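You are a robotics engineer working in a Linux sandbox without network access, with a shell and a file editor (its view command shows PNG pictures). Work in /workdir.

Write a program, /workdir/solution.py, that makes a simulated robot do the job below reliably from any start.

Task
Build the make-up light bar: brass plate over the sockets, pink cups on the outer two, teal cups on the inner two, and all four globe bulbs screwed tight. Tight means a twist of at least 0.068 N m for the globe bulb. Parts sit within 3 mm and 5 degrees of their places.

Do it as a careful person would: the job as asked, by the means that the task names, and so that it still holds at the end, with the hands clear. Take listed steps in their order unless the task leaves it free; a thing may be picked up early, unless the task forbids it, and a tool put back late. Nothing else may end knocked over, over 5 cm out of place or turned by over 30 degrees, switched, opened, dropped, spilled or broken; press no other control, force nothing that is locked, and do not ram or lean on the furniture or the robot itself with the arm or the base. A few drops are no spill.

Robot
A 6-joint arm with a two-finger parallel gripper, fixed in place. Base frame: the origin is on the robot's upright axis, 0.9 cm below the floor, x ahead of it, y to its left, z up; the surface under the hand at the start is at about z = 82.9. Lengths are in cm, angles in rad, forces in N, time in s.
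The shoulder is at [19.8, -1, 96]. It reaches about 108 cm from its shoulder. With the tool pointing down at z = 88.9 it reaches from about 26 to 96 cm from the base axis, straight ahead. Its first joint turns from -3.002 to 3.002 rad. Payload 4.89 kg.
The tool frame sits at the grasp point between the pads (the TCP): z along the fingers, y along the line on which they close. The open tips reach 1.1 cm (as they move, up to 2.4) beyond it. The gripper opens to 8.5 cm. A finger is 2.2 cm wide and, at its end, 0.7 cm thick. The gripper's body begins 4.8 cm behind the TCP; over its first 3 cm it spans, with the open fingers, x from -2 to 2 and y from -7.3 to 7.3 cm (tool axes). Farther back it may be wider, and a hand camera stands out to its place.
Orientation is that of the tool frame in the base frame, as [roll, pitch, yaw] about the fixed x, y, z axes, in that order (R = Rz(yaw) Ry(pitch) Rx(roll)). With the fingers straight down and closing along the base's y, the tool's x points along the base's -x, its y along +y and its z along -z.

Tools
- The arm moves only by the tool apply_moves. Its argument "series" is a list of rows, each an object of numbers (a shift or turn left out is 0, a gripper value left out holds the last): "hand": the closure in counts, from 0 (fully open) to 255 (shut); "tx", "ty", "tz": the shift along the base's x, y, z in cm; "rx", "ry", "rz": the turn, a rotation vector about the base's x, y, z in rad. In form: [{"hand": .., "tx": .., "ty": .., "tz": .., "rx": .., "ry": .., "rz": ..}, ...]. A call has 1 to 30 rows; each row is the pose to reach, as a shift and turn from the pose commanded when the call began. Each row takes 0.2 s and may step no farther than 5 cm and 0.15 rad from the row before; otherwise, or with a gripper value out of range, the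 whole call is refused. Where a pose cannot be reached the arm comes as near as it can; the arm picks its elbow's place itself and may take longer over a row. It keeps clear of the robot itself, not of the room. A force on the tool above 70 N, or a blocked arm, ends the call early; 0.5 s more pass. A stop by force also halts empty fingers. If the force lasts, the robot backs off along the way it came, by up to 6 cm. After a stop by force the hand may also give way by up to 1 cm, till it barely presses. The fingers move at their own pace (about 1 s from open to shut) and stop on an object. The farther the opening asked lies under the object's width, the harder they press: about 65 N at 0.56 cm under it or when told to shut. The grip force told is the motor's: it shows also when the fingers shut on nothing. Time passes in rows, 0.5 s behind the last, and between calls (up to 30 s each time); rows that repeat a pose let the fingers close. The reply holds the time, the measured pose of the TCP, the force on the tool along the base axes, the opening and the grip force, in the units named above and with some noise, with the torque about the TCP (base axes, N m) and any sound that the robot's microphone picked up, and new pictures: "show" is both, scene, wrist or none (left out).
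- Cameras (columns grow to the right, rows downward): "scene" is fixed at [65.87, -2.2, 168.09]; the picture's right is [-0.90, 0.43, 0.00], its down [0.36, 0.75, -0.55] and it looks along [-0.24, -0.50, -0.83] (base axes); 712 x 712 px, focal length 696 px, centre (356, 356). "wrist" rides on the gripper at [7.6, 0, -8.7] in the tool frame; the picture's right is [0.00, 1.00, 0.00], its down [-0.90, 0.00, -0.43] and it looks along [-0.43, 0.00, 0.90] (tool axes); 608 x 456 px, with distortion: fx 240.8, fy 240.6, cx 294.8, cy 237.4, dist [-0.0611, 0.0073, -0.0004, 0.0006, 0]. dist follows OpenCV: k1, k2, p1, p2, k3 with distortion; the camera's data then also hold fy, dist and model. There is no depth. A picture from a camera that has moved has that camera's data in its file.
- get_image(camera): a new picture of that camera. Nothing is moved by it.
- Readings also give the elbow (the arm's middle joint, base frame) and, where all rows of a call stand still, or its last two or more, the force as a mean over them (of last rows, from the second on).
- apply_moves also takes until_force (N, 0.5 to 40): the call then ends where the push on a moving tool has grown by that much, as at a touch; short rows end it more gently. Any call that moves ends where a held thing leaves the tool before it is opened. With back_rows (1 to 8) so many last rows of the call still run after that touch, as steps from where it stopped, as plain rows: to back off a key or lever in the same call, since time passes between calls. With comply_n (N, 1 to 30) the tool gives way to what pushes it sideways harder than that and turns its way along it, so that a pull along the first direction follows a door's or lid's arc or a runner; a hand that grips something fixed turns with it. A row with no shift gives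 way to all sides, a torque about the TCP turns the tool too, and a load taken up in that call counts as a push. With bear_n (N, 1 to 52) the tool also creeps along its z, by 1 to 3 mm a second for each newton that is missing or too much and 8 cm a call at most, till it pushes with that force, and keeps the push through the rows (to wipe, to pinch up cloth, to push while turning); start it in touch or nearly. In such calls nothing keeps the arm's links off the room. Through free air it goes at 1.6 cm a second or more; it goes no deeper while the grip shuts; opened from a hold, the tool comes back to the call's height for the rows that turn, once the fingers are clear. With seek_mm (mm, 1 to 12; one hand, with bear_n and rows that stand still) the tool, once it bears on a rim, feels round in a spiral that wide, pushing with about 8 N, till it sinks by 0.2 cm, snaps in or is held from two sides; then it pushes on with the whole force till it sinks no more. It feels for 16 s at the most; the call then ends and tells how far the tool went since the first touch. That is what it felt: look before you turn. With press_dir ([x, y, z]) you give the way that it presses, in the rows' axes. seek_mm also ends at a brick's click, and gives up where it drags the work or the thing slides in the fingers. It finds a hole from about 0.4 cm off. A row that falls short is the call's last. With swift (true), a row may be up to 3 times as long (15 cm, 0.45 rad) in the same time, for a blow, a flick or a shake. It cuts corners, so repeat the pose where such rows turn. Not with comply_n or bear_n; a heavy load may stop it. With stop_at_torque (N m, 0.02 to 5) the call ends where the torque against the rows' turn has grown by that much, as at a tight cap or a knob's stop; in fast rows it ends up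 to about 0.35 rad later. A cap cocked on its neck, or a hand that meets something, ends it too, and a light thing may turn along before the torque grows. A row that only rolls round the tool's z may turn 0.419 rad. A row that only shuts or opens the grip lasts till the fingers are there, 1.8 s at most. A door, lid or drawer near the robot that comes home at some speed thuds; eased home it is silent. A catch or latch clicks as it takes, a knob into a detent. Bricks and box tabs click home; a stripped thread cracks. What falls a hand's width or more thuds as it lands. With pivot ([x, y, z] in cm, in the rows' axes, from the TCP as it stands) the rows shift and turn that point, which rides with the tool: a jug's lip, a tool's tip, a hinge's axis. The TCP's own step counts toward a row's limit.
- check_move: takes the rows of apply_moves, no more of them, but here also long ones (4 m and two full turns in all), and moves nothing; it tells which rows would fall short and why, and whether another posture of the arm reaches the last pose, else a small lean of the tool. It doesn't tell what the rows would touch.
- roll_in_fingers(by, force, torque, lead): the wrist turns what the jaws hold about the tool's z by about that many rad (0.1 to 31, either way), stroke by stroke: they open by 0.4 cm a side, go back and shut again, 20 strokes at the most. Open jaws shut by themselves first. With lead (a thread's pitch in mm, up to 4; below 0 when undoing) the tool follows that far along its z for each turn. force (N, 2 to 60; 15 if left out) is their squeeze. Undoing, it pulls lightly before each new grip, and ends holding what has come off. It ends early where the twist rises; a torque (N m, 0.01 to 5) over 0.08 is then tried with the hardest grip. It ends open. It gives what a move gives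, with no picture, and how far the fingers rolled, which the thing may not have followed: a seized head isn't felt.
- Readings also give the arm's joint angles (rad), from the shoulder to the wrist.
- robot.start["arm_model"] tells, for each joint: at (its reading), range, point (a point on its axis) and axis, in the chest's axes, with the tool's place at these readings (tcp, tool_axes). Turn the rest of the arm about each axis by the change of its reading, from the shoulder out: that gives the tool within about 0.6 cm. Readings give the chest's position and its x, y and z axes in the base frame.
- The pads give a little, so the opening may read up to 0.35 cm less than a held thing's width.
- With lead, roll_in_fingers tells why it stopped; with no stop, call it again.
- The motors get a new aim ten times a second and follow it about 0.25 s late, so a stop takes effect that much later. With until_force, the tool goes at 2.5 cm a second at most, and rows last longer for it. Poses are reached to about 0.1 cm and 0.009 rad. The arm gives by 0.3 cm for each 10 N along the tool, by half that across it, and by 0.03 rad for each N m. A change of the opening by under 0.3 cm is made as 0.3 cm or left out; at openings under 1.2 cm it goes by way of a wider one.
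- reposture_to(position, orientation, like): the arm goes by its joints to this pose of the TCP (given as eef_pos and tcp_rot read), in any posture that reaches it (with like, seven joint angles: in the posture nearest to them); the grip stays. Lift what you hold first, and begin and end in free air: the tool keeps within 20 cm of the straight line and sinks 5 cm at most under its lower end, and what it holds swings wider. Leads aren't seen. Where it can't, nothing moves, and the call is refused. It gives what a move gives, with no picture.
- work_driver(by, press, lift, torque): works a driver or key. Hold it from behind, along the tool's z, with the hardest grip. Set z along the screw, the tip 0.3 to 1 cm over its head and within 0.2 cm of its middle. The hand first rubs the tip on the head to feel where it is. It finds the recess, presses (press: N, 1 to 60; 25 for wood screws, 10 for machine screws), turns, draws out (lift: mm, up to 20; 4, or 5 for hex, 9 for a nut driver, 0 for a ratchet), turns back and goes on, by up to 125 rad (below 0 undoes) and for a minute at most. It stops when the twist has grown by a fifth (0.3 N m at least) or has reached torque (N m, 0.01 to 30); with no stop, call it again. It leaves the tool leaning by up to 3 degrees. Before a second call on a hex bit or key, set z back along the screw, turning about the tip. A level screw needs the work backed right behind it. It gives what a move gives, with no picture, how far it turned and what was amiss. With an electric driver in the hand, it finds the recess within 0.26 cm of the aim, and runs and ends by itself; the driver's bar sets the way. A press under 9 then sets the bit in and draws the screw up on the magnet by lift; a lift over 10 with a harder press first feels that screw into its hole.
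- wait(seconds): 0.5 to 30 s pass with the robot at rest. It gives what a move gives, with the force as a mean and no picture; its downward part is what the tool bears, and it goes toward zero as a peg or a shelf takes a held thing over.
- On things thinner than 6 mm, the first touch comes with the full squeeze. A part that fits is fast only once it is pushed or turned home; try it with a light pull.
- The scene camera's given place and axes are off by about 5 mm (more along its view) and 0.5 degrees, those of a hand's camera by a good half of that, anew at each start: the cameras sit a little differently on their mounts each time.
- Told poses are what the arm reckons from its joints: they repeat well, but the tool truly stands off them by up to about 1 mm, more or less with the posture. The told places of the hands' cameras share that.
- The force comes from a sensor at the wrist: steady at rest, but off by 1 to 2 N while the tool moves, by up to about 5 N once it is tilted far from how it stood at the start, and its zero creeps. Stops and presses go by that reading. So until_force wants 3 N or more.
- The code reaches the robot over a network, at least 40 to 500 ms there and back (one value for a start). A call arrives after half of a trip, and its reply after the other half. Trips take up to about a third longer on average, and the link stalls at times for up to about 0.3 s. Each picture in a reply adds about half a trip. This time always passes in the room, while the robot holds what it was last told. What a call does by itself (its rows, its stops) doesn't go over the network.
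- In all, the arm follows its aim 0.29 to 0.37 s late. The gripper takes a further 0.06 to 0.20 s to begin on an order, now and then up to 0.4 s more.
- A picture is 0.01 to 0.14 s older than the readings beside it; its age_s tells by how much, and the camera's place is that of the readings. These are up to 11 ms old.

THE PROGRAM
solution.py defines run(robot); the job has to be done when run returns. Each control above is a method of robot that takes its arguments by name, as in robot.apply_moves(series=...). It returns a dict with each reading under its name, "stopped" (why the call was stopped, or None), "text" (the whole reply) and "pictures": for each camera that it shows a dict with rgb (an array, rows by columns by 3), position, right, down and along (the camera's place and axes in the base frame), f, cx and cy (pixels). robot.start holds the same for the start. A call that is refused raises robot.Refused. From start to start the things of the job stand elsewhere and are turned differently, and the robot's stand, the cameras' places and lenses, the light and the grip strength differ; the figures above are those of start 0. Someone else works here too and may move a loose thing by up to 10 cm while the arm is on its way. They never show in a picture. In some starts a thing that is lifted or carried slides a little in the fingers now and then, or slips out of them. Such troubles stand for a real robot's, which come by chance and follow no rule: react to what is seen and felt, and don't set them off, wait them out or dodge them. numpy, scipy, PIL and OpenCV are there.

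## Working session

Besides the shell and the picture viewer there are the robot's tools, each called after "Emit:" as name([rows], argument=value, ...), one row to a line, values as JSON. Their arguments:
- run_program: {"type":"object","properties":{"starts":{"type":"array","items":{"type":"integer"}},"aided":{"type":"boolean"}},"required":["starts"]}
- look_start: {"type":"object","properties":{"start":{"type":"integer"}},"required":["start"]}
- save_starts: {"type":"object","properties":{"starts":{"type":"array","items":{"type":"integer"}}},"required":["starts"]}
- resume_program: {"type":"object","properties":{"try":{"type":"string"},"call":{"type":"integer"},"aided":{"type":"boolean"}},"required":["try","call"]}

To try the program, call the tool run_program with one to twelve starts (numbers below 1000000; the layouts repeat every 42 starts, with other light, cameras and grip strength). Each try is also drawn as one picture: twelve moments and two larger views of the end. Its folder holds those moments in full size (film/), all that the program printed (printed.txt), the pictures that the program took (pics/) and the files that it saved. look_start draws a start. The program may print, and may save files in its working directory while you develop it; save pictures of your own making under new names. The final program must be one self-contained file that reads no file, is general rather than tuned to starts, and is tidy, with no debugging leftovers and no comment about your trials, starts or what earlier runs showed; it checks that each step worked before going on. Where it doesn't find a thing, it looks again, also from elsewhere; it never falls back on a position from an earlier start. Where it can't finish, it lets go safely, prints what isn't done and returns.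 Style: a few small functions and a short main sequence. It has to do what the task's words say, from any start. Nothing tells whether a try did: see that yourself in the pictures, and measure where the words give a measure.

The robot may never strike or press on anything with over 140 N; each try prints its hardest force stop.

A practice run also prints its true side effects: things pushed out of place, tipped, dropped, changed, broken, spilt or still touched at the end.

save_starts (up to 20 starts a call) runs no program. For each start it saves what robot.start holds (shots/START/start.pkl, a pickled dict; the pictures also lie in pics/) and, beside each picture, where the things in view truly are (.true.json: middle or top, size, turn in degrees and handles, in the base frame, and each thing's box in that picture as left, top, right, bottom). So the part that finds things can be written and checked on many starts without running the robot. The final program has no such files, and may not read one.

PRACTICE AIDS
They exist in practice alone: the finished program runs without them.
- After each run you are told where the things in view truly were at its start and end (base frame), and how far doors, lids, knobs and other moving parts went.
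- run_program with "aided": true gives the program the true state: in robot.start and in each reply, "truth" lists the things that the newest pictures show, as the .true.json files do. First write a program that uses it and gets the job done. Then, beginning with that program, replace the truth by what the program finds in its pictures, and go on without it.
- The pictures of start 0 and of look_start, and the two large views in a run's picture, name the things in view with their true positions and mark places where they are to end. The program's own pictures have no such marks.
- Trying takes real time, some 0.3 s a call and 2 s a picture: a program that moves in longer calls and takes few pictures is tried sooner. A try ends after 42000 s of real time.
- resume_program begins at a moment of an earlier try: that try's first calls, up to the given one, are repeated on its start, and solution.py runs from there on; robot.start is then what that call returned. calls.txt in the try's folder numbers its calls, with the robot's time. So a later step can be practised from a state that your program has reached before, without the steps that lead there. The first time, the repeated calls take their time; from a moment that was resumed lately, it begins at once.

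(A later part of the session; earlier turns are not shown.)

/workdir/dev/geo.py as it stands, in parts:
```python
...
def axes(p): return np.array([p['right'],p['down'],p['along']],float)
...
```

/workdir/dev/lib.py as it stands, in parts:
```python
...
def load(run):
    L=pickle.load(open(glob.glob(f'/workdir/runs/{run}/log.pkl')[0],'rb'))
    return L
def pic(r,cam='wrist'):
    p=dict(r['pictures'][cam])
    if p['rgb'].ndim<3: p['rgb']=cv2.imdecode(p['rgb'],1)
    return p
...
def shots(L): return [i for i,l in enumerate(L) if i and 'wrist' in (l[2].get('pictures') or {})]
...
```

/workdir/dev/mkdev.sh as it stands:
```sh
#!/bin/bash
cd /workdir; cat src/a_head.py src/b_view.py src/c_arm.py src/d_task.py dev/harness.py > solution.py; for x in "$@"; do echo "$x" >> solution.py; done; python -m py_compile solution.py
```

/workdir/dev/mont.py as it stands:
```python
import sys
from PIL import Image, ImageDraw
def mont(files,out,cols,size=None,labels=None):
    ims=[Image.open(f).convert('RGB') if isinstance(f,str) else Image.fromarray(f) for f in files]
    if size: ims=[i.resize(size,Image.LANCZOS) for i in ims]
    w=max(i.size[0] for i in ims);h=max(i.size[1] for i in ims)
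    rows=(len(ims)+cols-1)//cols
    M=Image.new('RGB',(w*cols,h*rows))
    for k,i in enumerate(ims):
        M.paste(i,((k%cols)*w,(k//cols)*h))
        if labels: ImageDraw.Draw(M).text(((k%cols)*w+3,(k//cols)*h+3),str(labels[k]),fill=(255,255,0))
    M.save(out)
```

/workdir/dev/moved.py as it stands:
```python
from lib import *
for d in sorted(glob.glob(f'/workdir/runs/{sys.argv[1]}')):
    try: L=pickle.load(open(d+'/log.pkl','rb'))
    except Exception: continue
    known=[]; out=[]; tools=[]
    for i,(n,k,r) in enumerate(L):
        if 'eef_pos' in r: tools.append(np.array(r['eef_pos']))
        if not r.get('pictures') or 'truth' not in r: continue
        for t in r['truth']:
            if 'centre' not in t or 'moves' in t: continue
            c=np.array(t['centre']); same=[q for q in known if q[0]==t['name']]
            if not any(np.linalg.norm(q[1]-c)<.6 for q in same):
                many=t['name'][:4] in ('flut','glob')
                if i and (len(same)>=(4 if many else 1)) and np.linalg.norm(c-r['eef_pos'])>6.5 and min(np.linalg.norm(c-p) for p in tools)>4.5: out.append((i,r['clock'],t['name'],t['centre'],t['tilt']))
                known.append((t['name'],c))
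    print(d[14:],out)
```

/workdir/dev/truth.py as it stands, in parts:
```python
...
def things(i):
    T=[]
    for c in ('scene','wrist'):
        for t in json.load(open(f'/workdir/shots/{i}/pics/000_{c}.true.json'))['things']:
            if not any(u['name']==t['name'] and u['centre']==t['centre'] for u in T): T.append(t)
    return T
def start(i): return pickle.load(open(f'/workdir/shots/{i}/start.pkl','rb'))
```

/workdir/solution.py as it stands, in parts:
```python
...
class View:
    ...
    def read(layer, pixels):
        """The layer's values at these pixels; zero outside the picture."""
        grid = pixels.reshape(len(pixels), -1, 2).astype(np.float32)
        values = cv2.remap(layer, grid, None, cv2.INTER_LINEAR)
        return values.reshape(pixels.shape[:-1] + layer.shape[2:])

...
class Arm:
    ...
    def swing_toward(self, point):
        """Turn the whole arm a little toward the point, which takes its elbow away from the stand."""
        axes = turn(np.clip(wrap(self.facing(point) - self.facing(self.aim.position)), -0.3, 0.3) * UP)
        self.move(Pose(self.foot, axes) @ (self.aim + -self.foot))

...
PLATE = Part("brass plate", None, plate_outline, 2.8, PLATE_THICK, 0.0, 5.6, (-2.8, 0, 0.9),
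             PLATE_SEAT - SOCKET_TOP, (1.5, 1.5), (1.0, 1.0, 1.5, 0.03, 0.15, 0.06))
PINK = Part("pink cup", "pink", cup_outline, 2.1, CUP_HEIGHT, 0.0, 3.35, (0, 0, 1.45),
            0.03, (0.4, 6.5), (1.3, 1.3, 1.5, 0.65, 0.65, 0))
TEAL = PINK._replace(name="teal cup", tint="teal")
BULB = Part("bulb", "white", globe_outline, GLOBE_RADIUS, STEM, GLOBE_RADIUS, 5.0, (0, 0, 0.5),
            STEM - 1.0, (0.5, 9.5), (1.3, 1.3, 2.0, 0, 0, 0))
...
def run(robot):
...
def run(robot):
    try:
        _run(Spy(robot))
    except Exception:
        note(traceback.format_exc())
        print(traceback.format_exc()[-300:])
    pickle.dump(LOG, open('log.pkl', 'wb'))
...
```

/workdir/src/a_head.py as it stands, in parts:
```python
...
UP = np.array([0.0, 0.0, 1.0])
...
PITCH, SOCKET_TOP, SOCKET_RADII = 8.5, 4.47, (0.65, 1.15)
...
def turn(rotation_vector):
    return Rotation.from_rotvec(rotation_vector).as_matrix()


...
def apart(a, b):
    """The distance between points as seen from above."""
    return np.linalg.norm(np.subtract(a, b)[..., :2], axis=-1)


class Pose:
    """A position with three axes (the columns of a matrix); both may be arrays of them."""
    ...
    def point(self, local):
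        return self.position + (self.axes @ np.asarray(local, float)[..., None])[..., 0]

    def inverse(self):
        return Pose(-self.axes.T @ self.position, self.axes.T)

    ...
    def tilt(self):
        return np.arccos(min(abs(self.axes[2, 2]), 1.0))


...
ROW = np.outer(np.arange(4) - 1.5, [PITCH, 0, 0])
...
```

Emit:
run_program(starts=[4,7,1], aided=true)

```text
start 4: the program ran to its end; ended at 38 s after 20 calls; force stops 0; side effects: none; picture: runs/017_start4/film.png
truly, at the start (base frame, cm): brass cover plate middle [16.4, -66.4, 83.0], turned 174.0 degrees; fluted socket cup middle [57.0, -59.3, 82.0], turned -35.0 degrees; fluted socket cup middle [49.5, -66.6, 83.2], turned 174.0 degrees; fluted socket cup middle [48.1, -79.8, 83.2], turned 174.0 degrees; fluted socket cup middle [48.8, -73.2, 83.2], turned 174.0 degrees; globe bulb middle [24.5, -76.5, 86.6], turned 174.0 degrees; globe bulb middle [16.6, -75.6, 86.6], turned 174.0 degrees; globe bulb middle [8.6, -74.8, 86.6], turned 174.0 degrees; globe bulb middle [0.7, -73.9, 86.6], turned 174.0 degrees; lavender oil bottle pump middle [-32.8, -71.5, 96.7], slid to -0.0 (shut 0.0, open 1.4); oil diffuser lid middle [-32.8, -85.6, 91.8], turned to -0.0 degrees (shut 0.0, open 100.0); oil diffuser plug middle [-28.2, -99.0, 107.0], turned 174.0 degrees; lavender oil bottle middle [-32.8, -72.1, 87.7], turned 174.0 degrees; battery charger plug middle [-14.8, -100.5, 107.0], turned 174.0 degrees; diffuser button middle [-32.0, -78.5, 83.1], slid to -0.0 (shut 0.0, open 0.3); curling wand switch middle [-13.1, -62.2, 85.5], turned to -0.0 degrees (shut 0.0, open 50.0)
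truly, at the end (base frame, cm): brass cover plate middle [16.4, -66.4, 83.0], turned 174.0 degrees; fluted socket cup middle [57.0, -59.3, 82.0], turned -35.0 degrees; fluted socket cup middle [49.5, -66.6, 83.2], turned 174.0 degrees; fluted socket cup middle [48.1, -79.8, 83.2], turned 174.0 degrees; fluted socket cup middle [48.8, -73.2, 83.2], turned 174.0 degrees; globe bulb middle [24.5, -76.5, 86.6], turned 174.0 degrees; globe bulb middle [16.6, -75.6, 86.6], turned 174.0 degrees; globe bulb middle [8.6, -74.8, 86.6], turned 174.0 degrees; globe bulb middle [0.7, -73.9, 86.6], turned 174.0 degrees; light bar base middle [17.3, -57.4, 84.5], turned 174.0 degrees; light bar work board middle [26.0, -67.4, 82.7], turned 174.0 degrees; nail lamp button middle [9.3, -91.7, 91.9], slid to -0.0 (shut 0.0, open 0.3); nail lamp middle [15.0, -90.3, 86.3], turned 174.0 degrees; wax heat dial middle [36.9, -82.9, 85.0], turned to 0.0 degrees (shut 0.0, open 140.0); nail lamp plug middle [20.5, -104.3, 107.0], turned 174.0 degrees; make-up lamp switch middle [11.6, -103.3, 118.5], turned to 50.0 degrees (shut 0.0, open 50.0)
truly, parts that move: lavender oil bottle pump slides from 0 (shut) to 14 (open) mm: -0 at the start, -0 to -0 on the way, -0 at the end; oil diffuser lid turns from 0 (shut) to 100 (open) degrees: -0 at the start, -0 to -0 on the way, -0 at the end; diffuser button slides from 0 (shut) to 3 (open) mm: -0 at the start, -0 to -0 on the way, -0 at the end; curling wand switch turns from 0 (shut) to 50 (open) degrees: -0 at the start, -0 to -0 on the way, -0 at the end; nail lamp button slides from 0 (shut) to 3 (open) mm: -0 at the start, -0 to -0 on the way, -0 at the end; make-up lamp switch turns from 0 (shut) to 50 (open) degrees: 50 at the start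, 50 to 50 on the way, 50 at the end; wax heat dial turns from 0 (shut) to 140 (open) degrees: 0 at the start, 0 to 0 on the way, 0 at the end; roller drawer slides from 0 (shut) to 240 (open) mm: 0 at the start, 0 to 0 on the way, 0 at the end
< columns[:, 3] + margin
            ~~~~~^^^^^^^^^^^^^^^^^^^^^^^^^^^^^^^
  File "solution.py", line 54, in apart
    return np.linalg.norm(np.subtract(a, b)[..., :2], axis=-1)
                          ~~~~~~~~~~~^^^^^^
ValueError: operands could not be broadcast together with shapes (1,3) (31,4)

start 7: the program ran to its end; ended at 39 s after 20 calls; force stops 0; side effects: none; picture: runs/017_start7/film.png
truly, at the start (base frame, cm): brass cover plate middle [54.1, -48.4, 84.8], turned -150.0 degrees; fluted socket cup middle [80.5, -16.8, 84.4], turned 113.0 degrees; fluted socket cup middle [81.0, -29.0, 85.1], turned -150.0 degrees; fluted socket cup middle [87.6, -40.4, 85.1], turned -150.0 degrees; fluted socket cup middle [84.3, -34.7, 85.1], turned -150.0 degrees; globe bulb middle [66.7, -51.8, 88.4], turned -150.0 degrees; globe bulb middle [59.8, -55.8, 88.4], turned -150.0 degrees; globe bulb middle [52.9, -59.8, 88.4], turned -150.0 degrees; globe bulb middle [46.0, -63.8, 88.4], turned -150.0 degrees; light bar base middle [49.6, -40.6, 86.4], turned -150.0 degrees; light bar work board middle [62.5, -43.5, 84.6], turned -150.0 degrees; wax heat dial middle [80.5, -49.6, 86.9], turned to 0.0 degrees (shut 0.0, open 140.0)
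truly, at the end (base frame, cm): brass cover plate middle [54.1, -48.4, 84.8], turned -150.0 degrees; fluted socket cup middle [80.5, -16.8, 84.4], turned 113.0 degrees; fluted socket cup middle [81.0, -29.0, 85.1], turned -150.0 degrees; fluted socket cup middle [87.6, -40.4, 85.1], turned -150.0 degrees; fluted socket cup middle [84.3, -34.7, 85.1], turned -150.0 degrees; globe bulb middle [66.7, -51.8, 88.4], turned -150.0 degrees; globe bulb middle [59.8, -55.8, 88.4], turned -150.0 degrees; globe bulb middle [52.9, -59.8, 88.4], turned -150.0 degrees; globe bulb middle [46.0, -63.8, 88.4], turned -150.0 degrees; light bar base middle [49.6, -40.6, 86.4], turned -150.0 degrees; light bar work board middle [62.5, -43.5, 84.6], turned -150.0 degrees; nail lamp button middle [63.5, -73.1, 93.8], slid to -0.0 (shut 0.0, open 0.3); nail lamp middle [67.2, -68.6, 88.1], turned -150.0 degrees; wax heat dial middle [80.5, -49.6, 86.9], turned to 0.0 degrees (shut 0.0, open 140.0); wax warmer middle [84.9, -57.2, 86.6], turned -150.0 degrees; curling wand switch middle [27.9, -62.5, 87.3], turned to -0.0 degrees (shut 0.0, open 50.0)
truly, parts that move: wax heat dial turns from 0 (shut) to 140 (open) degrees: 0 at the start, 0 to 0 on the way, 0 at the end; curling wand switch turns from 0 (shut) to 50 (open) degrees: -0 at the start, -0 to -0 on the way, -0 at the end; nail lamp button slides from 0 (shut) to 3 (open) mm: -0 at the start, -0 to -0 on the way, -0 at the end
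< columns[:, 3] + margin
            ~~~~~^^^^^^^^^^^^^^^^^^^^^^^^^^^^^^^
  File "solution.py", line 54, in apart
    return np.linalg.norm(np.subtract(a, b)[..., :2], axis=-1)
                          ~~~~~~~~~~~^^^^^^
ValueError: operands could not be broadcast together with shapes (1,3) (31,4)

start 1: the program ran to its end; ended at 32 s after 20 calls; force stops 0; side effects: none; picture: runs/017_start1/film.png
truly, at the start (base frame, cm): brass cover plate middle [39.1, -58.8, 83.7], turned -166.0 degrees; fluted socket cup middle [71.3, -31.6, 82.7], turned 20.0 degrees; fluted socket cup middle [70.3, -47.5, 83.9], turned -166.0 degrees; fluted socket cup middle [73.6, -60.2, 83.9], turned -166.0 degrees; fluted socket cup middle [71.9, -53.8, 83.9], turned -166.0 degrees; globe bulb middle [50.3, -65.5, 87.3], turned -166.0 degrees; globe bulb middle [42.6, -67.5, 87.3], turned -166.0 degrees; globe bulb middle [34.8, -69.4, 87.3], turned -166.0 degrees; globe bulb middle [27.1, -71.4, 87.3], turned -166.0 degrees; light bar base middle [36.9, -50.1, 85.2], turned -166.0 degrees; light bar work board middle [48.5, -56.4, 83.4], turned -166.0 degrees
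truly, at the end (base frame, cm): brass cover plate middle [39.1, -58.8, 83.7], turned -166.0 degrees; fluted socket cup middle [71.3, -31.6, 82.7], turned 20.0 degrees; fluted socket cup middle [70.3, -47.5, 83.9], turned -166.0 degrees; fluted socket cup middle [73.6, -60.2, 83.9], turned -166.0 degrees; fluted socket cup middle [71.9, -53.8, 83.9], turned -166.0 degrees; globe bulb middle [50.3, -65.5, 87.3], turned -166.0 degrees; globe bulb middle [42.6, -67.5, 87.3], turned -166.0 degrees; globe bulb middle [34.8, -69.4, 87.3], turned -166.0 degrees; globe bulb middle [27.1, -71.4, 87.3], turned -166.0 degrees; light bar base middle [36.9, -50.1, 85.2], turned -166.0 degrees; light bar work board middle [48.5, -56.4, 83.4], turned -166.0 degrees; nail lamp button middle [41.4, -85.1, 92.6], slid to -0.0 (shut 0.0, open 0.3); nail lamp middle [46.3, -81.8, 87.0], turned -166.0 degrees; wax heat dial middle [64.2, -67.1, 85.7], turned to 0.0 degrees (shut 0.0, open 140.0); wax warmer middle [66.4, -75.6, 85.5], turned -166.0 degrees; curling wand switch middle [10.0, -65.3, 86.2], turned to -0.0 degrees (shut 0.0, open 50.0)
truly, parts that move: nail lamp button slides from 0 (shut) to 3 (open) mm: -0 at the start, -0 to -0 on the way, -0 at the end; wax heat dial turns from 0 (shut) to 140 (open) degrees: 0 at the start, 0 to 0 on the way, 0 at the end; curling wand switch turns from 0 (shut) to 50 (open) degrees: -0 at the start, -0 to -0 on the way, -0 at the end
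< columns[:, 3] + margin
            ~~~~~^^^^^^^^^^^^^^^^^^^^^^^^^^^^^^^
  File "solution.py", line 54, in apart
    return np.linalg.norm(np.subtract(a, b)[..., :2], axis=-1)
                          ~~~~~~~~~~~^^^^^^
ValueError: operands could not be broadcast together with shapes (1,3) (31,4)
```

```bash
cd /workdir; sed -i 's/return np.linalg.norm(np.subtract(a, b)\[..., :2\], axis=-1)/return np.linalg.norm(a[..., :2] - b[..., :2], axis=-1)/' src/a_head.py
cat > dev/mock.py <<'E'
"""Kinematic stand-in: catches plain coding errors."""
import sys,os
os.chdir('/tmp'); open('notes.txt','w').close()
exec(open('/workdir/solution.py').read())
sys.path.insert(0,'/workdir/dev'); import truth as TR
S=TR.start(int(sys.argv[1]) if len(sys.argv)>1 else 1); T=TR.things(int(sys.argv[1]) if len(sys.argv)>1 else 1)
pl=[t for t in T if 'plate' in t['name']][0]; K=Pose(np.array(pl['centre'])-.75*UP,turn(np.radians(pl['yaw']+180)*UP))
W=[[PLATE,K+1.5*UP]]+[[c,K@Pose(p)] for c,p in ((PINK,(33,-3.3,2)),(TEAL,(33,3.3,2)),(TEAL,(33,-9.9,2)))]+[[PINK,K@Pose((35,13,1.6),turn([-.4,0,0]))]]+[[BULB,K@Pose((x,-9.2,5.8))] for x in (9.2,1.2,-6.8,-14.8)]
class R:
    Refused=RuntimeError; start=S
    def __init__(s): s.t=Pose(S['eef_pos'],Rotation.from_euler('xyz',S['tcp_rot']).as_matrix()); s.w=8.5; s.h=None; s.clock=0; s.turn=0
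    def check_move(s,series):
        p=s.t.position+[series[-1][k] for k in ('tx','ty','tz')]; return {}
    def apply_moves(s,series,**o):
        t0=s.t; last=np.zeros(6); stopped=None; tq=0
        for r in series:
            w=np.array([r.get(k,0) for k in ('tx','ty','tz','rx','ry','rz')]); d=w-last; last=w
            assert np.linalg.norm(d[:3])<=5 and (np.linalg.norm(d[3:])<=.15 or np.linalg.norm(np.cross(d[3:],t0.axes[:,2]))<.01 and abs(d[5])<.419),d
            s.t=Pose(t0.position+w[:3],turn(w[3:])@t0.axes); s.clock+=.2
            if 'hand' in r:
                s.w=8.5*(1-r['hand']/255)
                if s.h and s.w>s.h[0][0].width: s.h=None; s.turn=0 if s.turn>18.8 else s.turn
                for x in W:
                    if not s.h and s.w<x[0].width and np.linalg.norm(x[1].point(x[0].grip)-s.t.position)<1: s.h=(x,s.t.inverse()@x[1])
            if s.h:
                s.h[0][1]=s.t@s.h[1]; s.w=s.h[0][0].width
                if 'stop_at_torque' in o:
                    s.turn-=d[5]
                    if s.turn>18.85: stopped='torque'; break
                elif 'until_force' in o and any(np.linalg.norm(s.h[0][1].position-K.point([x,9,SOCKET_TOP+s.h[0][0].seat-.2]))<.35 for x in (0,*ROW[:,0])): stopped='touch'; break
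        assert len(series)<=30; s.clock+=1
        return dict(eef_pos=s.t.position,tcp_rot=Rotation.from_matrix(s.t.axes).as_euler('xyz'),width=s.w,gripper_force=20*bool(s.h),stopped=stopped,clock=round(s.clock),torque=[0,0,.3*(s.turn>18.8)],contact_force=[0,0,0],text='',pictures={'wrist':S['pictures']['wrist']} if 'show' in o else {})
find_bar=lambda arm:(arm.swing_toward(K.position),(K@Pose([0,9,SOCKET_TOP]),np.ones(3)))[1]
calibrate=lambda arm,bar:bar
survey=lambda b,v,part,c:[p for k,p in W if k is part and apart(p.position,c)<20 and all(apart(p.position,q.position)>2.5 for kk,q in b.placed if kk is part)]
def fit(views,outline,guess,reach,along=None):
    p=min([p for k,p in W if k.outline is outline],key=lambda p:np.linalg.norm(p.position-guess.position)); return p,float(np.linalg.norm(p.position-guess.position)<2)
see_socket=lambda v,g,r:g
if len(sys.argv)>2: exec(sys.argv[2])
run(R()); print(open('notes.txt').read()[-int(os.environ.get('N',1500)):]); print([(K.inverse().point(p.position).round(1).tolist(),round(p.tilt(),2)) for k,p in W])
E
dev/mkdev.sh "DEV['screw']=(1,)"; N=2500 python dev/mock.py
```

```text
The light bar is built.
1 2 == install brass plate None
14 20   picked 5.6 20 [-2.8  0.   0.9] lean 0.00 head -180
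21 33   seated [0.   0.   0.07] [0, 0, 0]
29 45 == install pink cup 0
42 61   picked 3.35 20 [ 0.   -0.    1.45] lean 0.00 head 127
49 77   seated [0.   0.   0.06] [0, 0, 0]
57 86 == install pink cup 3
70 105   picked 3.35 20 [0.   0.   1.45] lean 0.40 head 90
77 118   seated [0.   0.   0.06] [0, 0, 0]
85 128 == install teal cup 1
98 144   picked 3.35 20 [ 0.   -0.    1.45] lean 0.00 head 129
105 158   seated [0.   0.   0.06] [0, 0, 0]
113 167 == install teal cup 2
126 184   picked 3.35 20 [0.   0.   1.45] lean 0.00 head 124
133 198   seated [0.   0.   0.06] [0, 0, 0]
141 207 == install bulb 0
154 224   picked 5.0 20 [0.  0.  0.5] lean 0.25 head 110
161 236   seated [0.  0.  0.1] [0, 0, 0]
169 245 == install bulb 1
182 261   picked 5.0 20 [0.  0.  0.5] lean 0.25 head 110
189 273   seated [0.  0.  0.1] [0, 0, 0]
221 350   twist 1.150 False 0.04 0.0 [0, 0, 0]
222 352   twist 0.159 True 0.04 0.3 [0, 0, 0]
223 354   tight True [0, 0, np.float64(0.3)]
231 363 == install bulb 2
244 379   picked 5.0 20 [ 0.  -0.   0.5] lean 0.25 head 110
251 391   seated [0.  0.  0.1] [0, 0, 0]
259 400 == install bulb 3
272 417   picked 5.0 20 [ 0.  -0.   0.5] lean 0.25 head 90
279 429   seated [0.  0.  0.1] [0, 0, 0]

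[([-0.0, 9.0, 2.6], np.float64(0.0)), ([-12.7, 9.0, 4.6], np.float64(0.0)), ([-4.3, 9.0, 4.6], np.float64(0.0)), ([4.3, 9.0, 4.6], np.float64(0.0)), ([12.8, 9.0, 4.6], np.float64(0.0)), ([12.8, 9.0, 9.0], np.float64(0.0)), ([4.2, 9.0, 9.0], np.float64(0.0)), ([-4.3, 9.0, 8.2], np.float64(0.0)), ([-12.7, 9.0, 9.0], np.float64(0.0))]
```

Emit:
run_program(starts=[4,7,1,9,10,11], aided=true)

```text
start 4: the program ran to its end; ended at 152 s after 86 calls; force stops 0; side effects: none; picture: runs/018_start4/film.png
truly, at the start (base frame, cm): brass cover plate middle [16.4, -66.4, 83.0], turned 174.0 degrees; fluted socket cup middle [57.0, -59.3, 82.0], turned -35.0 degrees; fluted socket cup middle [49.5, -66.6, 83.2], turned 174.0 degrees; fluted socket cup middle [48.1, -79.8, 83.2], turned 174.0 degrees; fluted socket cup middle [48.8, -73.2, 83.2], turned 174.0 degrees; globe bulb middle [24.5, -76.5, 86.6], turned 174.0 degrees; globe bulb middle [16.6, -75.6, 86.6], turned 174.0 degrees; globe bulb middle [8.6, -74.8, 86.6], turned 174.0 degrees; globe bulb middle [0.7, -73.9, 86.6], turned 174.0 degrees; lavender oil bottle pump middle [-32.8, -71.5, 96.7], slid to -0.0 (shut 0.0, open 1.4); oil diffuser lid middle [-32.8, -85.6, 91.8], turned to -0.0 degrees (shut 0.0, open 100.0); oil diffuser plug middle [-28.2, -99.0, 107.0], turned 174.0 degrees; lavender oil bottle middle [-32.8, -72.1, 87.7], turned 174.0 degrees; battery charger plug middle [-14.8, -100.5, 107.0], turned 174.0 degrees; diffuser button middle [-32.0, -78.5, 83.1], slid to -0.0 (shut 0.0, open 0.3); curling wand switch middle [-13.1, -62.2, 85.5], turned to -0.0 degrees (shut 0.0, open 50.0)
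truly, at the end (base frame, cm): brass cover plate middle [16.8, -61.7, 84.1], turned 175.0 degrees; fluted socket cup middle [57.0, -59.3, 82.0], turned -35.0 degrees; fluted socket cup middle [49.5, -66.6, 83.2], turned 174.0 degrees; fluted socket cup middle [48.1, -79.8, 83.2], turned 174.0 degrees; fluted socket cup middle [48.8, -73.2, 83.2], turned 174.0 degrees; globe bulb middle [24.5, -76.5, 86.6], turned 174.0 degrees; globe bulb middle [16.6, -75.6, 86.6], turned 174.0 degrees; globe bulb middle [8.6, -74.8, 86.6], turned 174.0 degrees; globe bulb middle [0.7, -73.9, 86.6], turned 174.0 degrees; curling wand switch middle [-13.1, -62.2, 85.5], turned to -0.0 degrees (shut 0.0, open 50.0); light bar base middle [17.3, -57.4, 84.5], turned 174.0 degrees; curling wand middle [-23.1, -61.6, 82.9], turned 174.0 degrees; rechargeable cell middle [-14.4, -72.6, 81.9], turned -166.0 degrees; light bar work board middle [26.0, -67.4, 82.7], turned 174.0 degrees; lavender oil bottle pump middle [-32.8, -71.5, 96.7], slid to -0.0 (shut 0.0, open 1.4); nail lamp button middle [9.3, -91.7, 91.9], slid to -0.0 (shut 0.0, open 0.3)
truly, parts that move: lavender oil bottle pump slides from 0 (shut) to 14 (open) mm: -0 at the start, -0 to -0 on the way, -0 at the end; oil diffuser lid turns from 0 (shut) to 100 (open) degrees: -0 at the start, -0 to -0 on the way, -0 at the end; diffuser button slides from 0 (shut) to 3 (open) mm: -0 at the start, -0 to -0 on the way, -0 at the end; curling wand switch turns from 0 (shut) to 50 (open) degrees: -0 at the start, -0 to -0 on the way, -0 at the end; nail lamp button slides from 0 (shut) to 3 (open) mm: -0 at the start, -0 to -0 on the way, -0 at the end; make-up lamp switch turns from 0 (shut) to 50 (open) degrees: 50 at the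 start, 50 to 50 on the way, 50 at the end; wax heat dial turns from 0 (shut) to 140 (open) degrees: 0 at the start, 0 to 0 on the way, 0 at the end; roller drawer slides from 0 (shut) to 240 (open) mm: 0 at the start, 0 to 0 on the way, 0 at the end
trying again: the brass plate slipped out
Stopped: no brass plate is to be seen. Not done: the brass plate, the pink cup on socket 1, the pink cup on socket 4, the teal cup on socket 2, the teal cup on socket 3, the bulb in socket 1, tightening bulb 1, the bulb in socket 2, tightening bulb 2, the bulb in socket 3, tightening bulb 3, the bulb in socket 4, tightening bulb 4.

start 7: the program ran to its end; ended at 592 s after 319 calls; force stops 0; side effects: none; picture: runs/018_start7/film.png
truly, at the start (base frame, cm): brass cover plate middle [54.1, -48.4, 84.8], turned -150.0 degrees; fluted socket cup middle [80.5, -16.8, 84.4], turned 113.0 degrees; fluted socket cup middle [81.0, -29.0, 85.1], turned -150.0 degrees; fluted socket cup middle [87.6, -40.4, 85.1], turned -150.0 degrees; fluted socket cup middle [84.3, -34.7, 85.1], turned -150.0 degrees; globe bulb middle [66.7, -51.8, 88.4], turned -150.0 degrees; globe bulb middle [59.8, -55.8, 88.4], turned -150.0 degrees; globe bulb middle [52.9, -59.8, 88.4], turned -150.0 degrees; globe bulb middle [46.0, -63.8, 88.4], turned -150.0 degrees; light bar base middle [49.6, -40.6, 86.4], turned -150.0 degrees; light bar work board middle [62.5, -43.5, 84.6], turned -150.0 degrees; wax heat dial middle [80.5, -49.6, 86.9], turned to 0.0 degrees (shut 0.0, open 140.0)
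truly, at the end (base frame, cm): brass cover plate middle [49.6, -40.6, 85.8], turned -150.0 degrees; fluted socket cup middle [60.6, -34.2, 87.6], turned -17.0 degrees; fluted socket cup middle [45.9, -42.7, 87.6], turned 169.0 degrees; fluted socket cup middle [53.2, -38.4, 87.6], turned 176.0 degrees; fluted socket cup middle [38.6, -47.0, 87.6], turned 174.0 degrees; globe bulb middle [60.5, -34.2, 91.6], turned -150.0 degrees; globe bulb middle [53.2, -38.4, 91.6], turned -150.0 degrees; globe bulb middle [45.8, -42.7, 90.9], turned -150.0 degrees; globe bulb middle [38.5, -47.0, 91.6], turned -150.0 degrees; light bar base middle [49.5, -40.6, 86.4], turned -150.0 degrees; light bar work board middle [62.5, -43.5, 84.6], turned -150.0 degrees; wax heat dial middle [80.5, -49.6, 86.9], turned to 0.0 degrees (shut 0.0, open 140.0); wax warmer middle [84.9, -57.2, 86.6], turned -150.0 degrees; nail lamp button middle [63.5, -73.1, 93.8], slid to -0.0 (shut 0.0, open 0.3); roller heater switch middle [94.8, -44.4, 85.7], turned to -0.0 degrees (shut 0.0, open 50.0); hair dryer middle [96.6, -29.6, 86.5], turned -150.0 degrees
truly, parts that move: wax heat dial turns from 0 (shut) to 140 (open) degrees: 0 at the start, 0 to 0 on the way, 0 at the end; curling wand switch turns from 0 (shut) to 50 (open) degrees: -0 at the start, -0 to -0 on the way, -0 at the end; nail lamp button slides from 0 (shut) to 3 (open) mm: -0 at the start, -0 to -0 on the way, -0 at the end; hair dryer switch turns from 0 (shut) to 50 (open) degrees: -0 at the start, -0 to -0 on the way, -0 at the end; roller heater switch turns from 0 (shut) to 50 (open) degrees: -0 at the start, -0 to -0 on the way, -0 at the end; roller heater lid turns from 0 (shut) to 95 (open) degrees: -0 at the start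, -0 to -0 on the way, -0 at the end; sprung minus contact slides from 0 (shut) to 4 (open) mm: -0 at the start, -0 to -0 on the way, -0 at the end
The light bar is built.

start 1: the program ran to its end; ended at 480 s after 316 calls; force stops 0; side effects: none; picture: runs/018_start1/film.png
truly, at the start (base frame, cm): brass cover plate middle [39.1, -58.8, 83.7], turned -166.0 degrees; fluted socket cup middle [71.3, -31.6, 82.7], turned 20.0 degrees; fluted socket cup middle [70.3, -47.5, 83.9], turned -166.0 degrees; fluted socket cup middle [73.6, -60.2, 83.9], turned -166.0 degrees; fluted socket cup middle [71.9, -53.8, 83.9], turned -166.0 degrees; globe bulb middle [50.3, -65.5, 87.3], turned -166.0 degrees; globe bulb middle [42.6, -67.5, 87.3], turned -166.0 degrees; globe bulb middle [34.8, -69.4, 87.3], turned -166.0 degrees; globe bulb middle [27.1, -71.4, 87.3], turned -166.0 degrees; light bar base middle [36.9, -50.1, 85.2], turned -166.0 degrees; light bar work board middle [48.5, -56.4, 83.4], turned -166.0 degrees
truly, at the end (base frame, cm): brass cover plate middle [36.9, -50.0, 84.7], turned -166.0 degrees; fluted socket cup middle [49.3, -46.9, 86.4], turned -30.0 degrees; fluted socket cup middle [32.8, -51.2, 86.4], turned 151.0 degrees; fluted socket cup middle [41.0, -49.0, 86.4], turned 161.0 degrees; fluted socket cup middle [24.6, -53.3, 86.4], turned 158.0 degrees; globe bulb middle [49.2, -46.9, 90.5], turned -166.0 degrees; globe bulb middle [41.0, -49.0, 90.5], turned -166.0 degrees; globe bulb middle [32.7, -51.1, 89.7], turned -166.0 degrees; globe bulb middle [24.5, -53.2, 90.5], turned -166.0 degrees; light bar base middle [36.9, -50.1, 85.2], turned -166.0 degrees; light bar work board middle [48.5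, -56.4, 83.4], turned -166.0 degrees; wax heat dial middle [64.2, -67.1, 85.7], turned to 0.0 degrees (shut 0.0, open 140.0); wax warmer middle [66.4, -75.6, 85.5], turned -166.0 degrees; nail lamp button middle [41.4, -85.1, 92.6], slid to -0.0 (shut 0.0, open 0.3); roller heater switch middle [79.4, -66.0, 84.5], turned to -0.0 degrees (shut 0.0, open 50.0); hair dryer middle [85.1, -52.3, 85.3], turned -166.0 degrees
truly, parts that move: nail lamp button slides from 0 (shut) to 3 (open) mm: -0 at the start, -0 to -0 on the way, -0 at the end; wax heat dial turns from 0 (shut) to 140 (open) degrees: 0 at the start, 0 to 0 on the way, 0 at the end; curling wand switch turns from 0 (shut) to 50 (open) degrees: -0 at the start, -0 to -0 on the way, -0 at the end; hair dryer switch turns from 0 (shut) to 50 (open) degrees: -0 at the start, -0 to -0 on the way, -0 at the end; roller heater switch turns from 0 (shut) to 50 (open) degrees: -0 at the start, -0 to -0 on the way, -0 at the end; roller heater lid turns from 0 (shut) to 95 (open) degrees: -0 at the start, -0 to -0 on the way, -0 at the end; sprung minus contact slides from 0 (shut) to 4 (open) mm: -0 at the start, -0 to -0 on the way, -0 at the end
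The light bar is built.

start 9: the program ran to its end; ended at 503 s after 321 calls; force stops 0; side effects: none; picture: runs/018_start9/film.png
truly, at the start (base frame, cm): brass cover plate middle [32.7, -63.0, 83.8], turned -179.0 degrees; fluted socket cup middle [69.6, -47.0, 82.9], turned -47.0 degrees; fluted socket cup middle [65.7, -59.3, 84.1], turned -179.0 degrees; fluted socket cup middle [65.9, -72.5, 84.1], turned -179.0 degrees; fluted socket cup middle [65.8, -65.9, 84.1], turned -179.0 degrees; globe bulb middle [42.1, -72.1, 87.4], turned -179.0 degrees; globe bulb middle [34.1, -72.2, 87.4], turned -179.0 degrees; globe bulb middle [26.1, -72.3, 87.4], turned -179.0 degrees; globe bulb middle [18.1, -72.4, 87.4], turned -179.0 degrees; light bar base middle [32.6, -54.0, 85.4], turned -179.0 degrees
truly, at the end (base frame, cm): brass cover plate middle [32.6, -54.0, 84.8], turned -179.0 degrees; fluted socket cup middle [45.3, -53.9, 86.6], turned -99.0 degrees; fluted socket cup middle [28.4, -54.1, 86.6], turned 136.0 degrees; fluted socket cup middle [36.9, -54.1, 86.6], turned 142.0 degrees; fluted socket cup middle [19.9, -54.3, 86.6], turned 139.0 degrees; globe bulb middle [45.4, -53.9, 90.6], turned -179.0 degrees; globe bulb middle [36.9, -54.0, 90.6], turned -179.0 degrees; globe bulb middle [28.4, -54.1, 89.9], turned -179.0 degrees; globe bulb middle [19.9, -54.2, 90.6], turned -179.0 degrees; light bar base middle [32.6, -54.0, 85.4], turned -179.0 degrees; light bar work board middle [42.4, -62.9, 83.6], turned -179.0 degrees; wax heat dial middle [55.1, -76.9, 85.9], turned to 0.0 degrees (shut 0.0, open 140.0); wax warmer middle [55.3, -85.7, 85.6], turned -179.0 degrees; nail lamp button middle [28.8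, -89.1, 92.8], slid to -0.0 (shut 0.0, open 0.3); roller heater switch middle [70.2, -79.5, 84.7], turned to -0.0 degrees (shut 0.0, open 50.0); hair dryer middle [79.0, -67.4, 85.5], turned -179.0 degrees
truly, parts that move: nail lamp button slides from 0 (shut) to 3 (open) mm: -0 at the start, -0 to -0 on the way, -0 at the end; wax heat dial turns from 0 (shut) to 140 (open) degrees: 0 at the start, 0 to 0 on the way, 0 at the end; curling wand switch turns from 0 (shut) to 50 (open) degrees: -0 at the start, -0 to -0 on the way, -0 at the end; roller heater switch turns from 0 (shut) to 50 (open) degrees: -0 at the start, -0 to -0 on the way, -0 at the end; hair dryer switch turns from 0 (shut) to 50 (open) degrees: -0 at the start, -0 to -0 on the way, -0 at the end; roller heater lid turns from 0 (shut) to 95 (open) degrees: -0 at the start, -0 to -0 on the way, -0 at the end; sprung minus contact slides from 0 (shut) to 4 (open) mm: -0 at the start, -0 to -0 on the way, -0 at the end
The light bar is built.

start 10: the program ran to its end; ended at 608 s after 317 calls; force stops 0; side effects: none; picture: runs/018_start10/film.png
truly, at the start (base frame, cm): brass cover plate middle [65.0, 17.9, 84.3], turned -105.0 degrees; fluted socket cup middle [57.4, 54.9, 83.4], turned -34.0 degrees; fluted socket cup middle [70.2, 50.7, 84.6], turned -105.0 degrees; fluted socket cup middle [82.9, 47.4, 84.6], turned -105.0 degrees; fluted socket cup middle [76.5, 49.0, 84.6], turned -105.0 degrees; globe bulb middle [76.2, 24.5, 87.9], turned -105.0 degrees; globe bulb middle [74.2, 16.8, 87.9], turned -105.0 degrees; globe bulb middle [72.2, 9.0, 87.9], turned -105.0 degrees; globe bulb middle [70.2, 1.3, 87.9], turned -105.0 degrees; lavender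 oil bottle pump middle [62.8, -31.4, 98.1], slid to -0.0 (shut 0.0, open 1.4); curling wand switch middle [56.5, -10.7, 86.8], turned to -0.0 degrees (shut 0.0, open 50.0); curling wand middle [54.5, -20.5, 84.2], turned -105.0 degrees; lavender oil bottle middle [63.4, -31.6, 89.0], turned -105.0 degrees; rechargeable cell middle [66.7, -13.4, 83.2], turned -85.0 degrees; oil diffuser lid middle [76.8, -33.5, 93.2], turned to -0.0 degrees (shut 0.0, open 100.0); diffuser button middle [69.9, -31.7, 84.5], slid to -0.0 (shut 0.0, open 0.3)
truly, at the end (base frame, cm): brass cover plate middle [56.3, 20.2, 85.3], turned -105.0 degrees; fluted socket cup middle [59.5, 32.5, 87.1], turned -95.0 degrees; fluted socket cup middle [55.2, 16.1, 87.1], turned -150.0 degrees; fluted socket cup middle [57.5, 24.3, 87.1], turned -151.0 degrees; fluted socket cup middle [53.1, 7.9, 87.1], turned -154.0 degrees; globe bulb middle [59.6, 32.5, 91.1], turned -105.0 degrees; globe bulb middle [57.4, 24.3, 91.1], turned -105.0 degrees; globe bulb middle [55.3, 16.1, 90.4], turned -105.0 degrees; globe bulb middle [53.1, 7.9, 91.1], turned -105.0 degrees; light bar base middle [56.3, 20.2, 85.9], turned -105.0 degrees; light bar work board middle [67.5, 27.3, 84.1], turned -105.0 degrees; wax heat dial middle [84.4, 35.8, 86.4], turned to 0.0 degrees (shut 0.0, open 140.0); wax warmer middle [92.9, 33.6, 86.1], turned -105.0 degrees; nail lamp button middle [89.1, 7.2, 93.3], slid to -0.0 (shut 0.0, open 0.3); roller heater switch middle [90.8, 49.6, 85.2], turned to -0.0 degrees (shut 0.0, open 50.0); hair dryer middle [81.6, 61.3, 86.0], turned -105.0 degrees
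truly, parts that move: lavender oil bottle pump slides from 0 (shut) to 14 (open) mm: -0 at the start, -0 to -0 on the way, -0 at the end; curling wand switch turns from 0 (shut) to 50 (open) degrees: -0 at the start, -0 to -0 on the way, -0 at the end; oil diffuser lid turns from 0 (shut) to 100 (open) degrees: -0 at the start, -0 to -0 on the way, -0 at the end; diffuser button slides from 0 (shut) to 3 (open) mm: -0 at the start, -0 to -0 on the way, -0 at the end; nail lamp button slides from 0 (shut) to 3 (open) mm: -0 at the start, -0 to -0 on the way, -0 at the end; wax heat dial turns from 0 (shut) to 140 (open) degrees: 0 at the start, 0 to 0 on the way, 0 at the end; roller heater switch turns from 0 (shut) to 50 (open) degrees: -0 at the start, -0 to -0 on the way, -0 at the end; hair dryer switch turns from 0 (shut) to 50 (open) degrees: -0 at the start, -0 to -0 on the way, -0 at the end
The light bar is built.

start 11: the program ran to its end; ended at 483 s after 321 calls; force stops 0; side effects: none; picture: runs/018_start11/film.png
truly, at the start (base frame, cm): brass cover plate middle [40.3, -59.9, 84.3], turned -170.0 degrees; fluted socket cup middle [72.0, -35.6, 83.4], turned 171.0 degrees; fluted socket cup middle [72.2, -51.1, 84.6], turned -170.0 degrees; fluted socket cup middle [74.5, -64.1, 84.6], turned -170.0 degrees; fluted socket cup middle [73.4, -57.6, 84.6], turned -170.0 degrees; globe bulb middle [50.9, -67.4, 87.9], turned -170.0 degrees; globe bulb middle [43.0, -68.8, 87.9], turned -170.0 degrees; globe bulb middle [35.1, -70.1, 87.9], turned -170.0 degrees; globe bulb middle [27.3, -71.5, 87.9], turned -170.0 degrees; curling wand switch middle [10.8, -64.0, 86.8], turned to -0.0 degrees (shut 0.0, open 50.0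); lavender oil bottle pump middle [-5.6, -78.3, 98.1], slid to -0.0 (shut 0.0, open 1.4); curling wand middle [1.0, -66.2, 84.2], turned -170.0 degrees; rose face cloth middle [-16.1, -48.7, 82.7], its own corners [[-27.5, -61.9, 82.7], [-3.7, -60.3, 82.7], [-5.0, -36.2, 82.7], [-28.9, -37.7, 82.7]], 100% lying open; lavender oil bottle middle [-5.4, -78.9, 89.0], turned -170.0 degrees
truly, at the end (base frame, cm): brass cover plate middle [38.7, -51.0, 85.3], turned -170.0 degrees; fluted socket cup middle [51.3, -48.8, 87.1], turned 115.0 degrees; fluted socket cup middle [34.6, -51.6, 87.1], turned 146.0 degrees; fluted socket cup middle [43.0, -50.2, 87.1], turned 152.0 degrees; fluted socket cup middle [26.2, -53.1, 87.1], turned 147.0 degrees; globe bulb middle [51.3, -48.8, 91.1], turned -170.0 degrees; globe bulb middle [42.9, -50.3, 91.1], turned -169.0 degrees; globe bulb middle [34.5, -51.7, 90.4], turned -170.0 degrees; globe bulb middle [26.2, -53.1, 91.1], turned -174.0 degrees; light bar base middle [38.7, -51.0, 85.9], turned -170.0 degrees; light bar work board middle [49.9, -58.3, 84.1], turned -170.0 degrees; wax heat dial middle [64.6, -70.2, 86.4], turned to 0.0 degrees (shut 0.0, open 140.0); wax warmer middle [66.1, -78.8, 86.1], turned -170.0 degrees; nail lamp button middle [40.5, -86.3, 93.3], slid to -0.0 (shut 0.0, open 0.3); roller heater switch middle [79.8, -70.3, 85.2], turned to -0.0 degrees (shut 0.0, open 50.0); hair dryer middle [86.7, -57.1, 86.0], turned -170.0 degrees
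truly, parts that move: curling wand switch turns from 0 (shut) to 50 (open) degrees: -0 at the start, -0 to -0 on the way, -0 at the end; lavender oil bottle pump slides from 0 (shut) to 14 (open) mm: -0 at the start, -0 to -0 on the way, -0 at the end; nail lamp button slides from 0 (shut) to 3 (open) mm: -0 at the start, -0 to -0 on the way, -0 at the end; wax heat dial turns from 0 (shut) to 140 (open) degrees: 0 at the start, 0 to 0 on the way, 0 at the end; roller heater switch turns from 0 (shut) to 50 (open) degrees: -0 at the start, -0 to -0 on the way, -0 at the end; hair dryer switch turns from 0 (shut) to 50 (open) degrees: -0 at the start, -0 to -0 on the way, -0 at the end; roller heater lid turns from 0 (shut) to 95 (open) degrees: -0 at the start, -0 to -0 on the way, -0 at the end; sprung minus contact slides from 0 (shut) to 4 (open) mm: -0 at the start, -0 to -0 on the way, -0 at the end
The light bar is built.
```

```bash
cd /workdir; cut -c1-220 runs/018_start4/notes.txt; for s in 7 1 9 10 11; do echo "--- $s"; grep -E "SLID|SEEK|STOP|SOUND|TROUBLE|TRUTH|tight|calib" runs/018_start$s/notes.txt | cut -c1-200; done; cd dev; python moved.py '018*'; cat > t15.py <<'E'
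from lib import *
L=load(sys.argv[1]); S=[i for i in shots(L) if int(sys.argv[2])<=i<=int(sys.argv[3])]
mont([pic(L[i][2])['rgb'] for i in S],'m1.png',3,size=(500,375),labels=S)
E
python t15.py 018_start4 20 62
```

```text
17 32.5 sightings 23
17 32.5 calib [-0.119, -0.169, 0.25, 0.005, -0.006, -0.003] [ 17.33 -57.4   86.68] [ 0.13 -0.06 -0.32]
17 32.5 == install brass plate None
22 37.8   survey brass plate [[-0.0, -0.0, 1.3]]
34 37.8   survey bulb [[-6.9, -9.4, 5.5], [1.2, -9.3, 5.6], [9.3, -9.4, 5.6], [-15.0, -9.4, 5.5], [-14.9, -21.4, 4.8]]
40 45.9   inspect q 1.34 [0.   0.   1.36] tilt 0.2 err (array([-0.03,  0.05, -0.18]), 0)
45 56.9   picked 5.59 46.4 [-2.81  0.    0.96] lean 0.00 head 180
48 61.4 STOP stopped in row 4: the held thing left the tool; the commanded pose is now the measured one [-2.81  8.98  8.21]
49 63.0 TROUBLE in in_hand the brass plate slipped out
49 63.0 TROUBLE in seat the brass plate slipped out
58 74.9   inspect q 0.65 [0.02 9.05 3.39] tilt 4.6 err (array([0.61, 4.31, 0.75]), 25)
59 76.9 TRUTH [('brass', [-0.1, 4.7, 1.9], 25)]
64 80.6   survey brass plate [[-0.1, 4.6, 2.2]]
74 80.6   survey bulb [[9.6, -9.8, 5.3], [-6.9, -9.9, 5.1], [-17.1, -12.9, 1.4], [1.3, -9.8, 5.3]]
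80 88.7   inspect q 0.63 [-0.04  4.67  2.32] tilt 2.8 err (array([ 0.03,  0.03, -0.32]), 25)
85 93.3   survey brass plate [[-0.1, 4.6, 2.2]]
97 93.3   survey bulb [[-6.9, -9.3, 5.6], [1.2, -9.4, 5.5], [9.3, -9.4, 5.6], [-15.0, -9.4, 5.5], [-14.9, -21.4, 4.8]]
103 101.5   inspect q 0.68 [-0.07  4.71  2.37] tilt 3.4 err (array([ 0.01,  0.08, -0.27]), 25)
106 107.0   survey brass plate []
116 107.0   survey bulb [[8.9, -9.4, 5.5]]
119 112.3   survey brass plate []
131 112.3   survey bulb [[9.1, -9.3, 5.6], [1.1, -9.3, 5.6], [-7.1, -9.4, 5.5]]
134 118.8   survey brass plate []
140 118.8   survey bulb [[1.4, -9.4, 5.6], [-14.8, -9.4, 5.6], [10.2, -9.7, 4.9], [-6.6, -9.4, 5.5], [-16.4, -18.0, 8.8]]
145 124.1   survey brass plate [[0.0, 9.0, 4.4]]
157 124.1   survey bulb [[9.7, -10.3, 5.0], [-15.2, -10.1, 5.1], [1.3, -10.4, 4.8]]
163 132.3   inspect q 0.69 [0.14 9.07 4.41] tilt 0.7 err (array([0.67, 4.35, 1.77]), 25)
166 137.9   survey brass plate []
172 137.9   survey bulb [[8.5, -10.1, 4.9]]
175 142.8   survey brass plate []
185 142.8   survey bulb [[-7.2, -9.6, 5.5], [0.7, -10.1, 5.0]]
188 149.1   survey brass plate []
198 149.1   survey bulb [[-6.4, -10.4, 4.8], [-14.8, -10.1, 5.2]]
198 149.1 TROUBLE in search no brass plate is to be seen
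198 149.1 TROUBLE in install no brass plate is to be seen
--- 7
17 33.0 calib [0.179, -0.137, -0.277, -0.003, -0.001, 0.001] [ 49.58 -40.56  88.51] [-0.04  0.35  0.2 ]
128 177.0   SLID [0.11 0.01 0.04] [ 0.01 -0.    0.02]
161 223.8   SLID [-0.38 -0.01  0.58] [-0.01 -0.16 -0.02]
166 234.4 STOP stopped in row 4: it sank and bears again, or is held from two sides; the commanded pose i [-4.26  8.77  5.96]
166 234.4 SEEK 0, 0.0, 0.0], [0.0, 1.0, 0.0], [0.0, 0.0, 1.0]]
247 328.2   SLID [-0.15  0.05  0.03] [ 0.01 -0.    0.01]
332 484.1   tight True [0.0, -0.01, 0.29]
372 524.0   SLID [-0.16  0.06  0.07] [-0.01 -0.    0.  ]
416 571.6   SLID [-0.19  0.03  0.  ] [ 0.01  0.   -0.02]
--- 1
17 27.4 calib [0.154, 0.214, -0.167, -0.001, -0.0, -0.002] [ 36.83 -50.09  87.4 ] [ 0.23 -0.05  0.27]
163 183.2   SLID [-0.31 -0.03  0.49] [-0.   -0.15 -0.02]
328 393.3   tight True [-0.1, 0.06, 0.22]
--- 9
17 28.6 calib [0.136, 0.09, 0.131, 0.003, 0.003, -0.001] [ 32.63 -53.96  87.47] [ 0.08 -0.24 -0.07]
166 188.7   SLID [-0.46  0.02  0.65] [ 0.01 -0.15 -0.02]
171 201.3 STOP stopped in row 4: it sank and bears again, or is held from two sides; the commanded pose i [-4.25  8.73  6.01]
171 201.3 SEEK 0, 0.0, 0.0], [0.0, 1.0, 0.0], [0.0, 0.0, 1.0]]
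250 279.2   SLID [-0.11  0.   -0.03] [ 0.01 -0.   -0.01]
332 412.8   tight True [-0.09, 0.0, 0.22]
370 448.5   SLID [ 0.13 -0.01 -0.39] [0.01 0.   0.01]
410 486.2   SLID [-0.13  0.   -0.03] [0.01 0.   0.01]
--- 10
17 34.2 calib [-0.109, 0.023, -0.008, 0.002, -0.005, 0.003] [56.27 20.21 87.98] [ 0.13 -0.02  0.02]
162 229.4   SLID [-0.32  0.    0.47] [-0.01 -0.15  0.  ]
167 243.1 STOP stopped in row 4: it sank and bears again, or is held from two sides; the commanded pose i [-4.23  8.83  5.91]
167 243.1 SEEK 0, 0.0, 0.0], [0.0, 1.0, 0.0], [0.0, 0.0, 1.0]]
330 493.5   tight True [0.01, 0.04, 0.25]
--- 11
17 27.9 calib [0.243, -0.143, 0.293, 0.003, 0.004, 0.001] [ 38.81 -51.05  88.03] [ 0.2  -0.01 -0.39]
163 178.3   SLID [-0.4   0.04  0.59] [ 0.01 -0.17  0.01]
168 195.9 STOP stopped in row 4: it sank and bears again, or is held from two sides; the commanded pose i [-4.36  8.61  6.54]
168 195.9 SEEK 0, 0.0, 0.0], [0.0, 1.0, 0.0], [0.0, 0.0, 1.0]]
249 269.1   SLID [-0.15  0.02  0.03] [ 0.01 -0.    0.  ]
292 305.3   SLID [-0.13  0.06  0.02] [ 0.01 -0.   -0.  ]
333 398.0   tight True [-0.02, 0.02, 0.27]
373 430.8   SLID [-0.17  0.03  0.06] [-0.    0.    0.01]
018_start1 []
018_start10 []
018_start11 []
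018_start4 [(49, 63.0, 'brass cover plate', [16.8, -61.7, 84.1], 25)]
018_start7 []
018_start9 []
```

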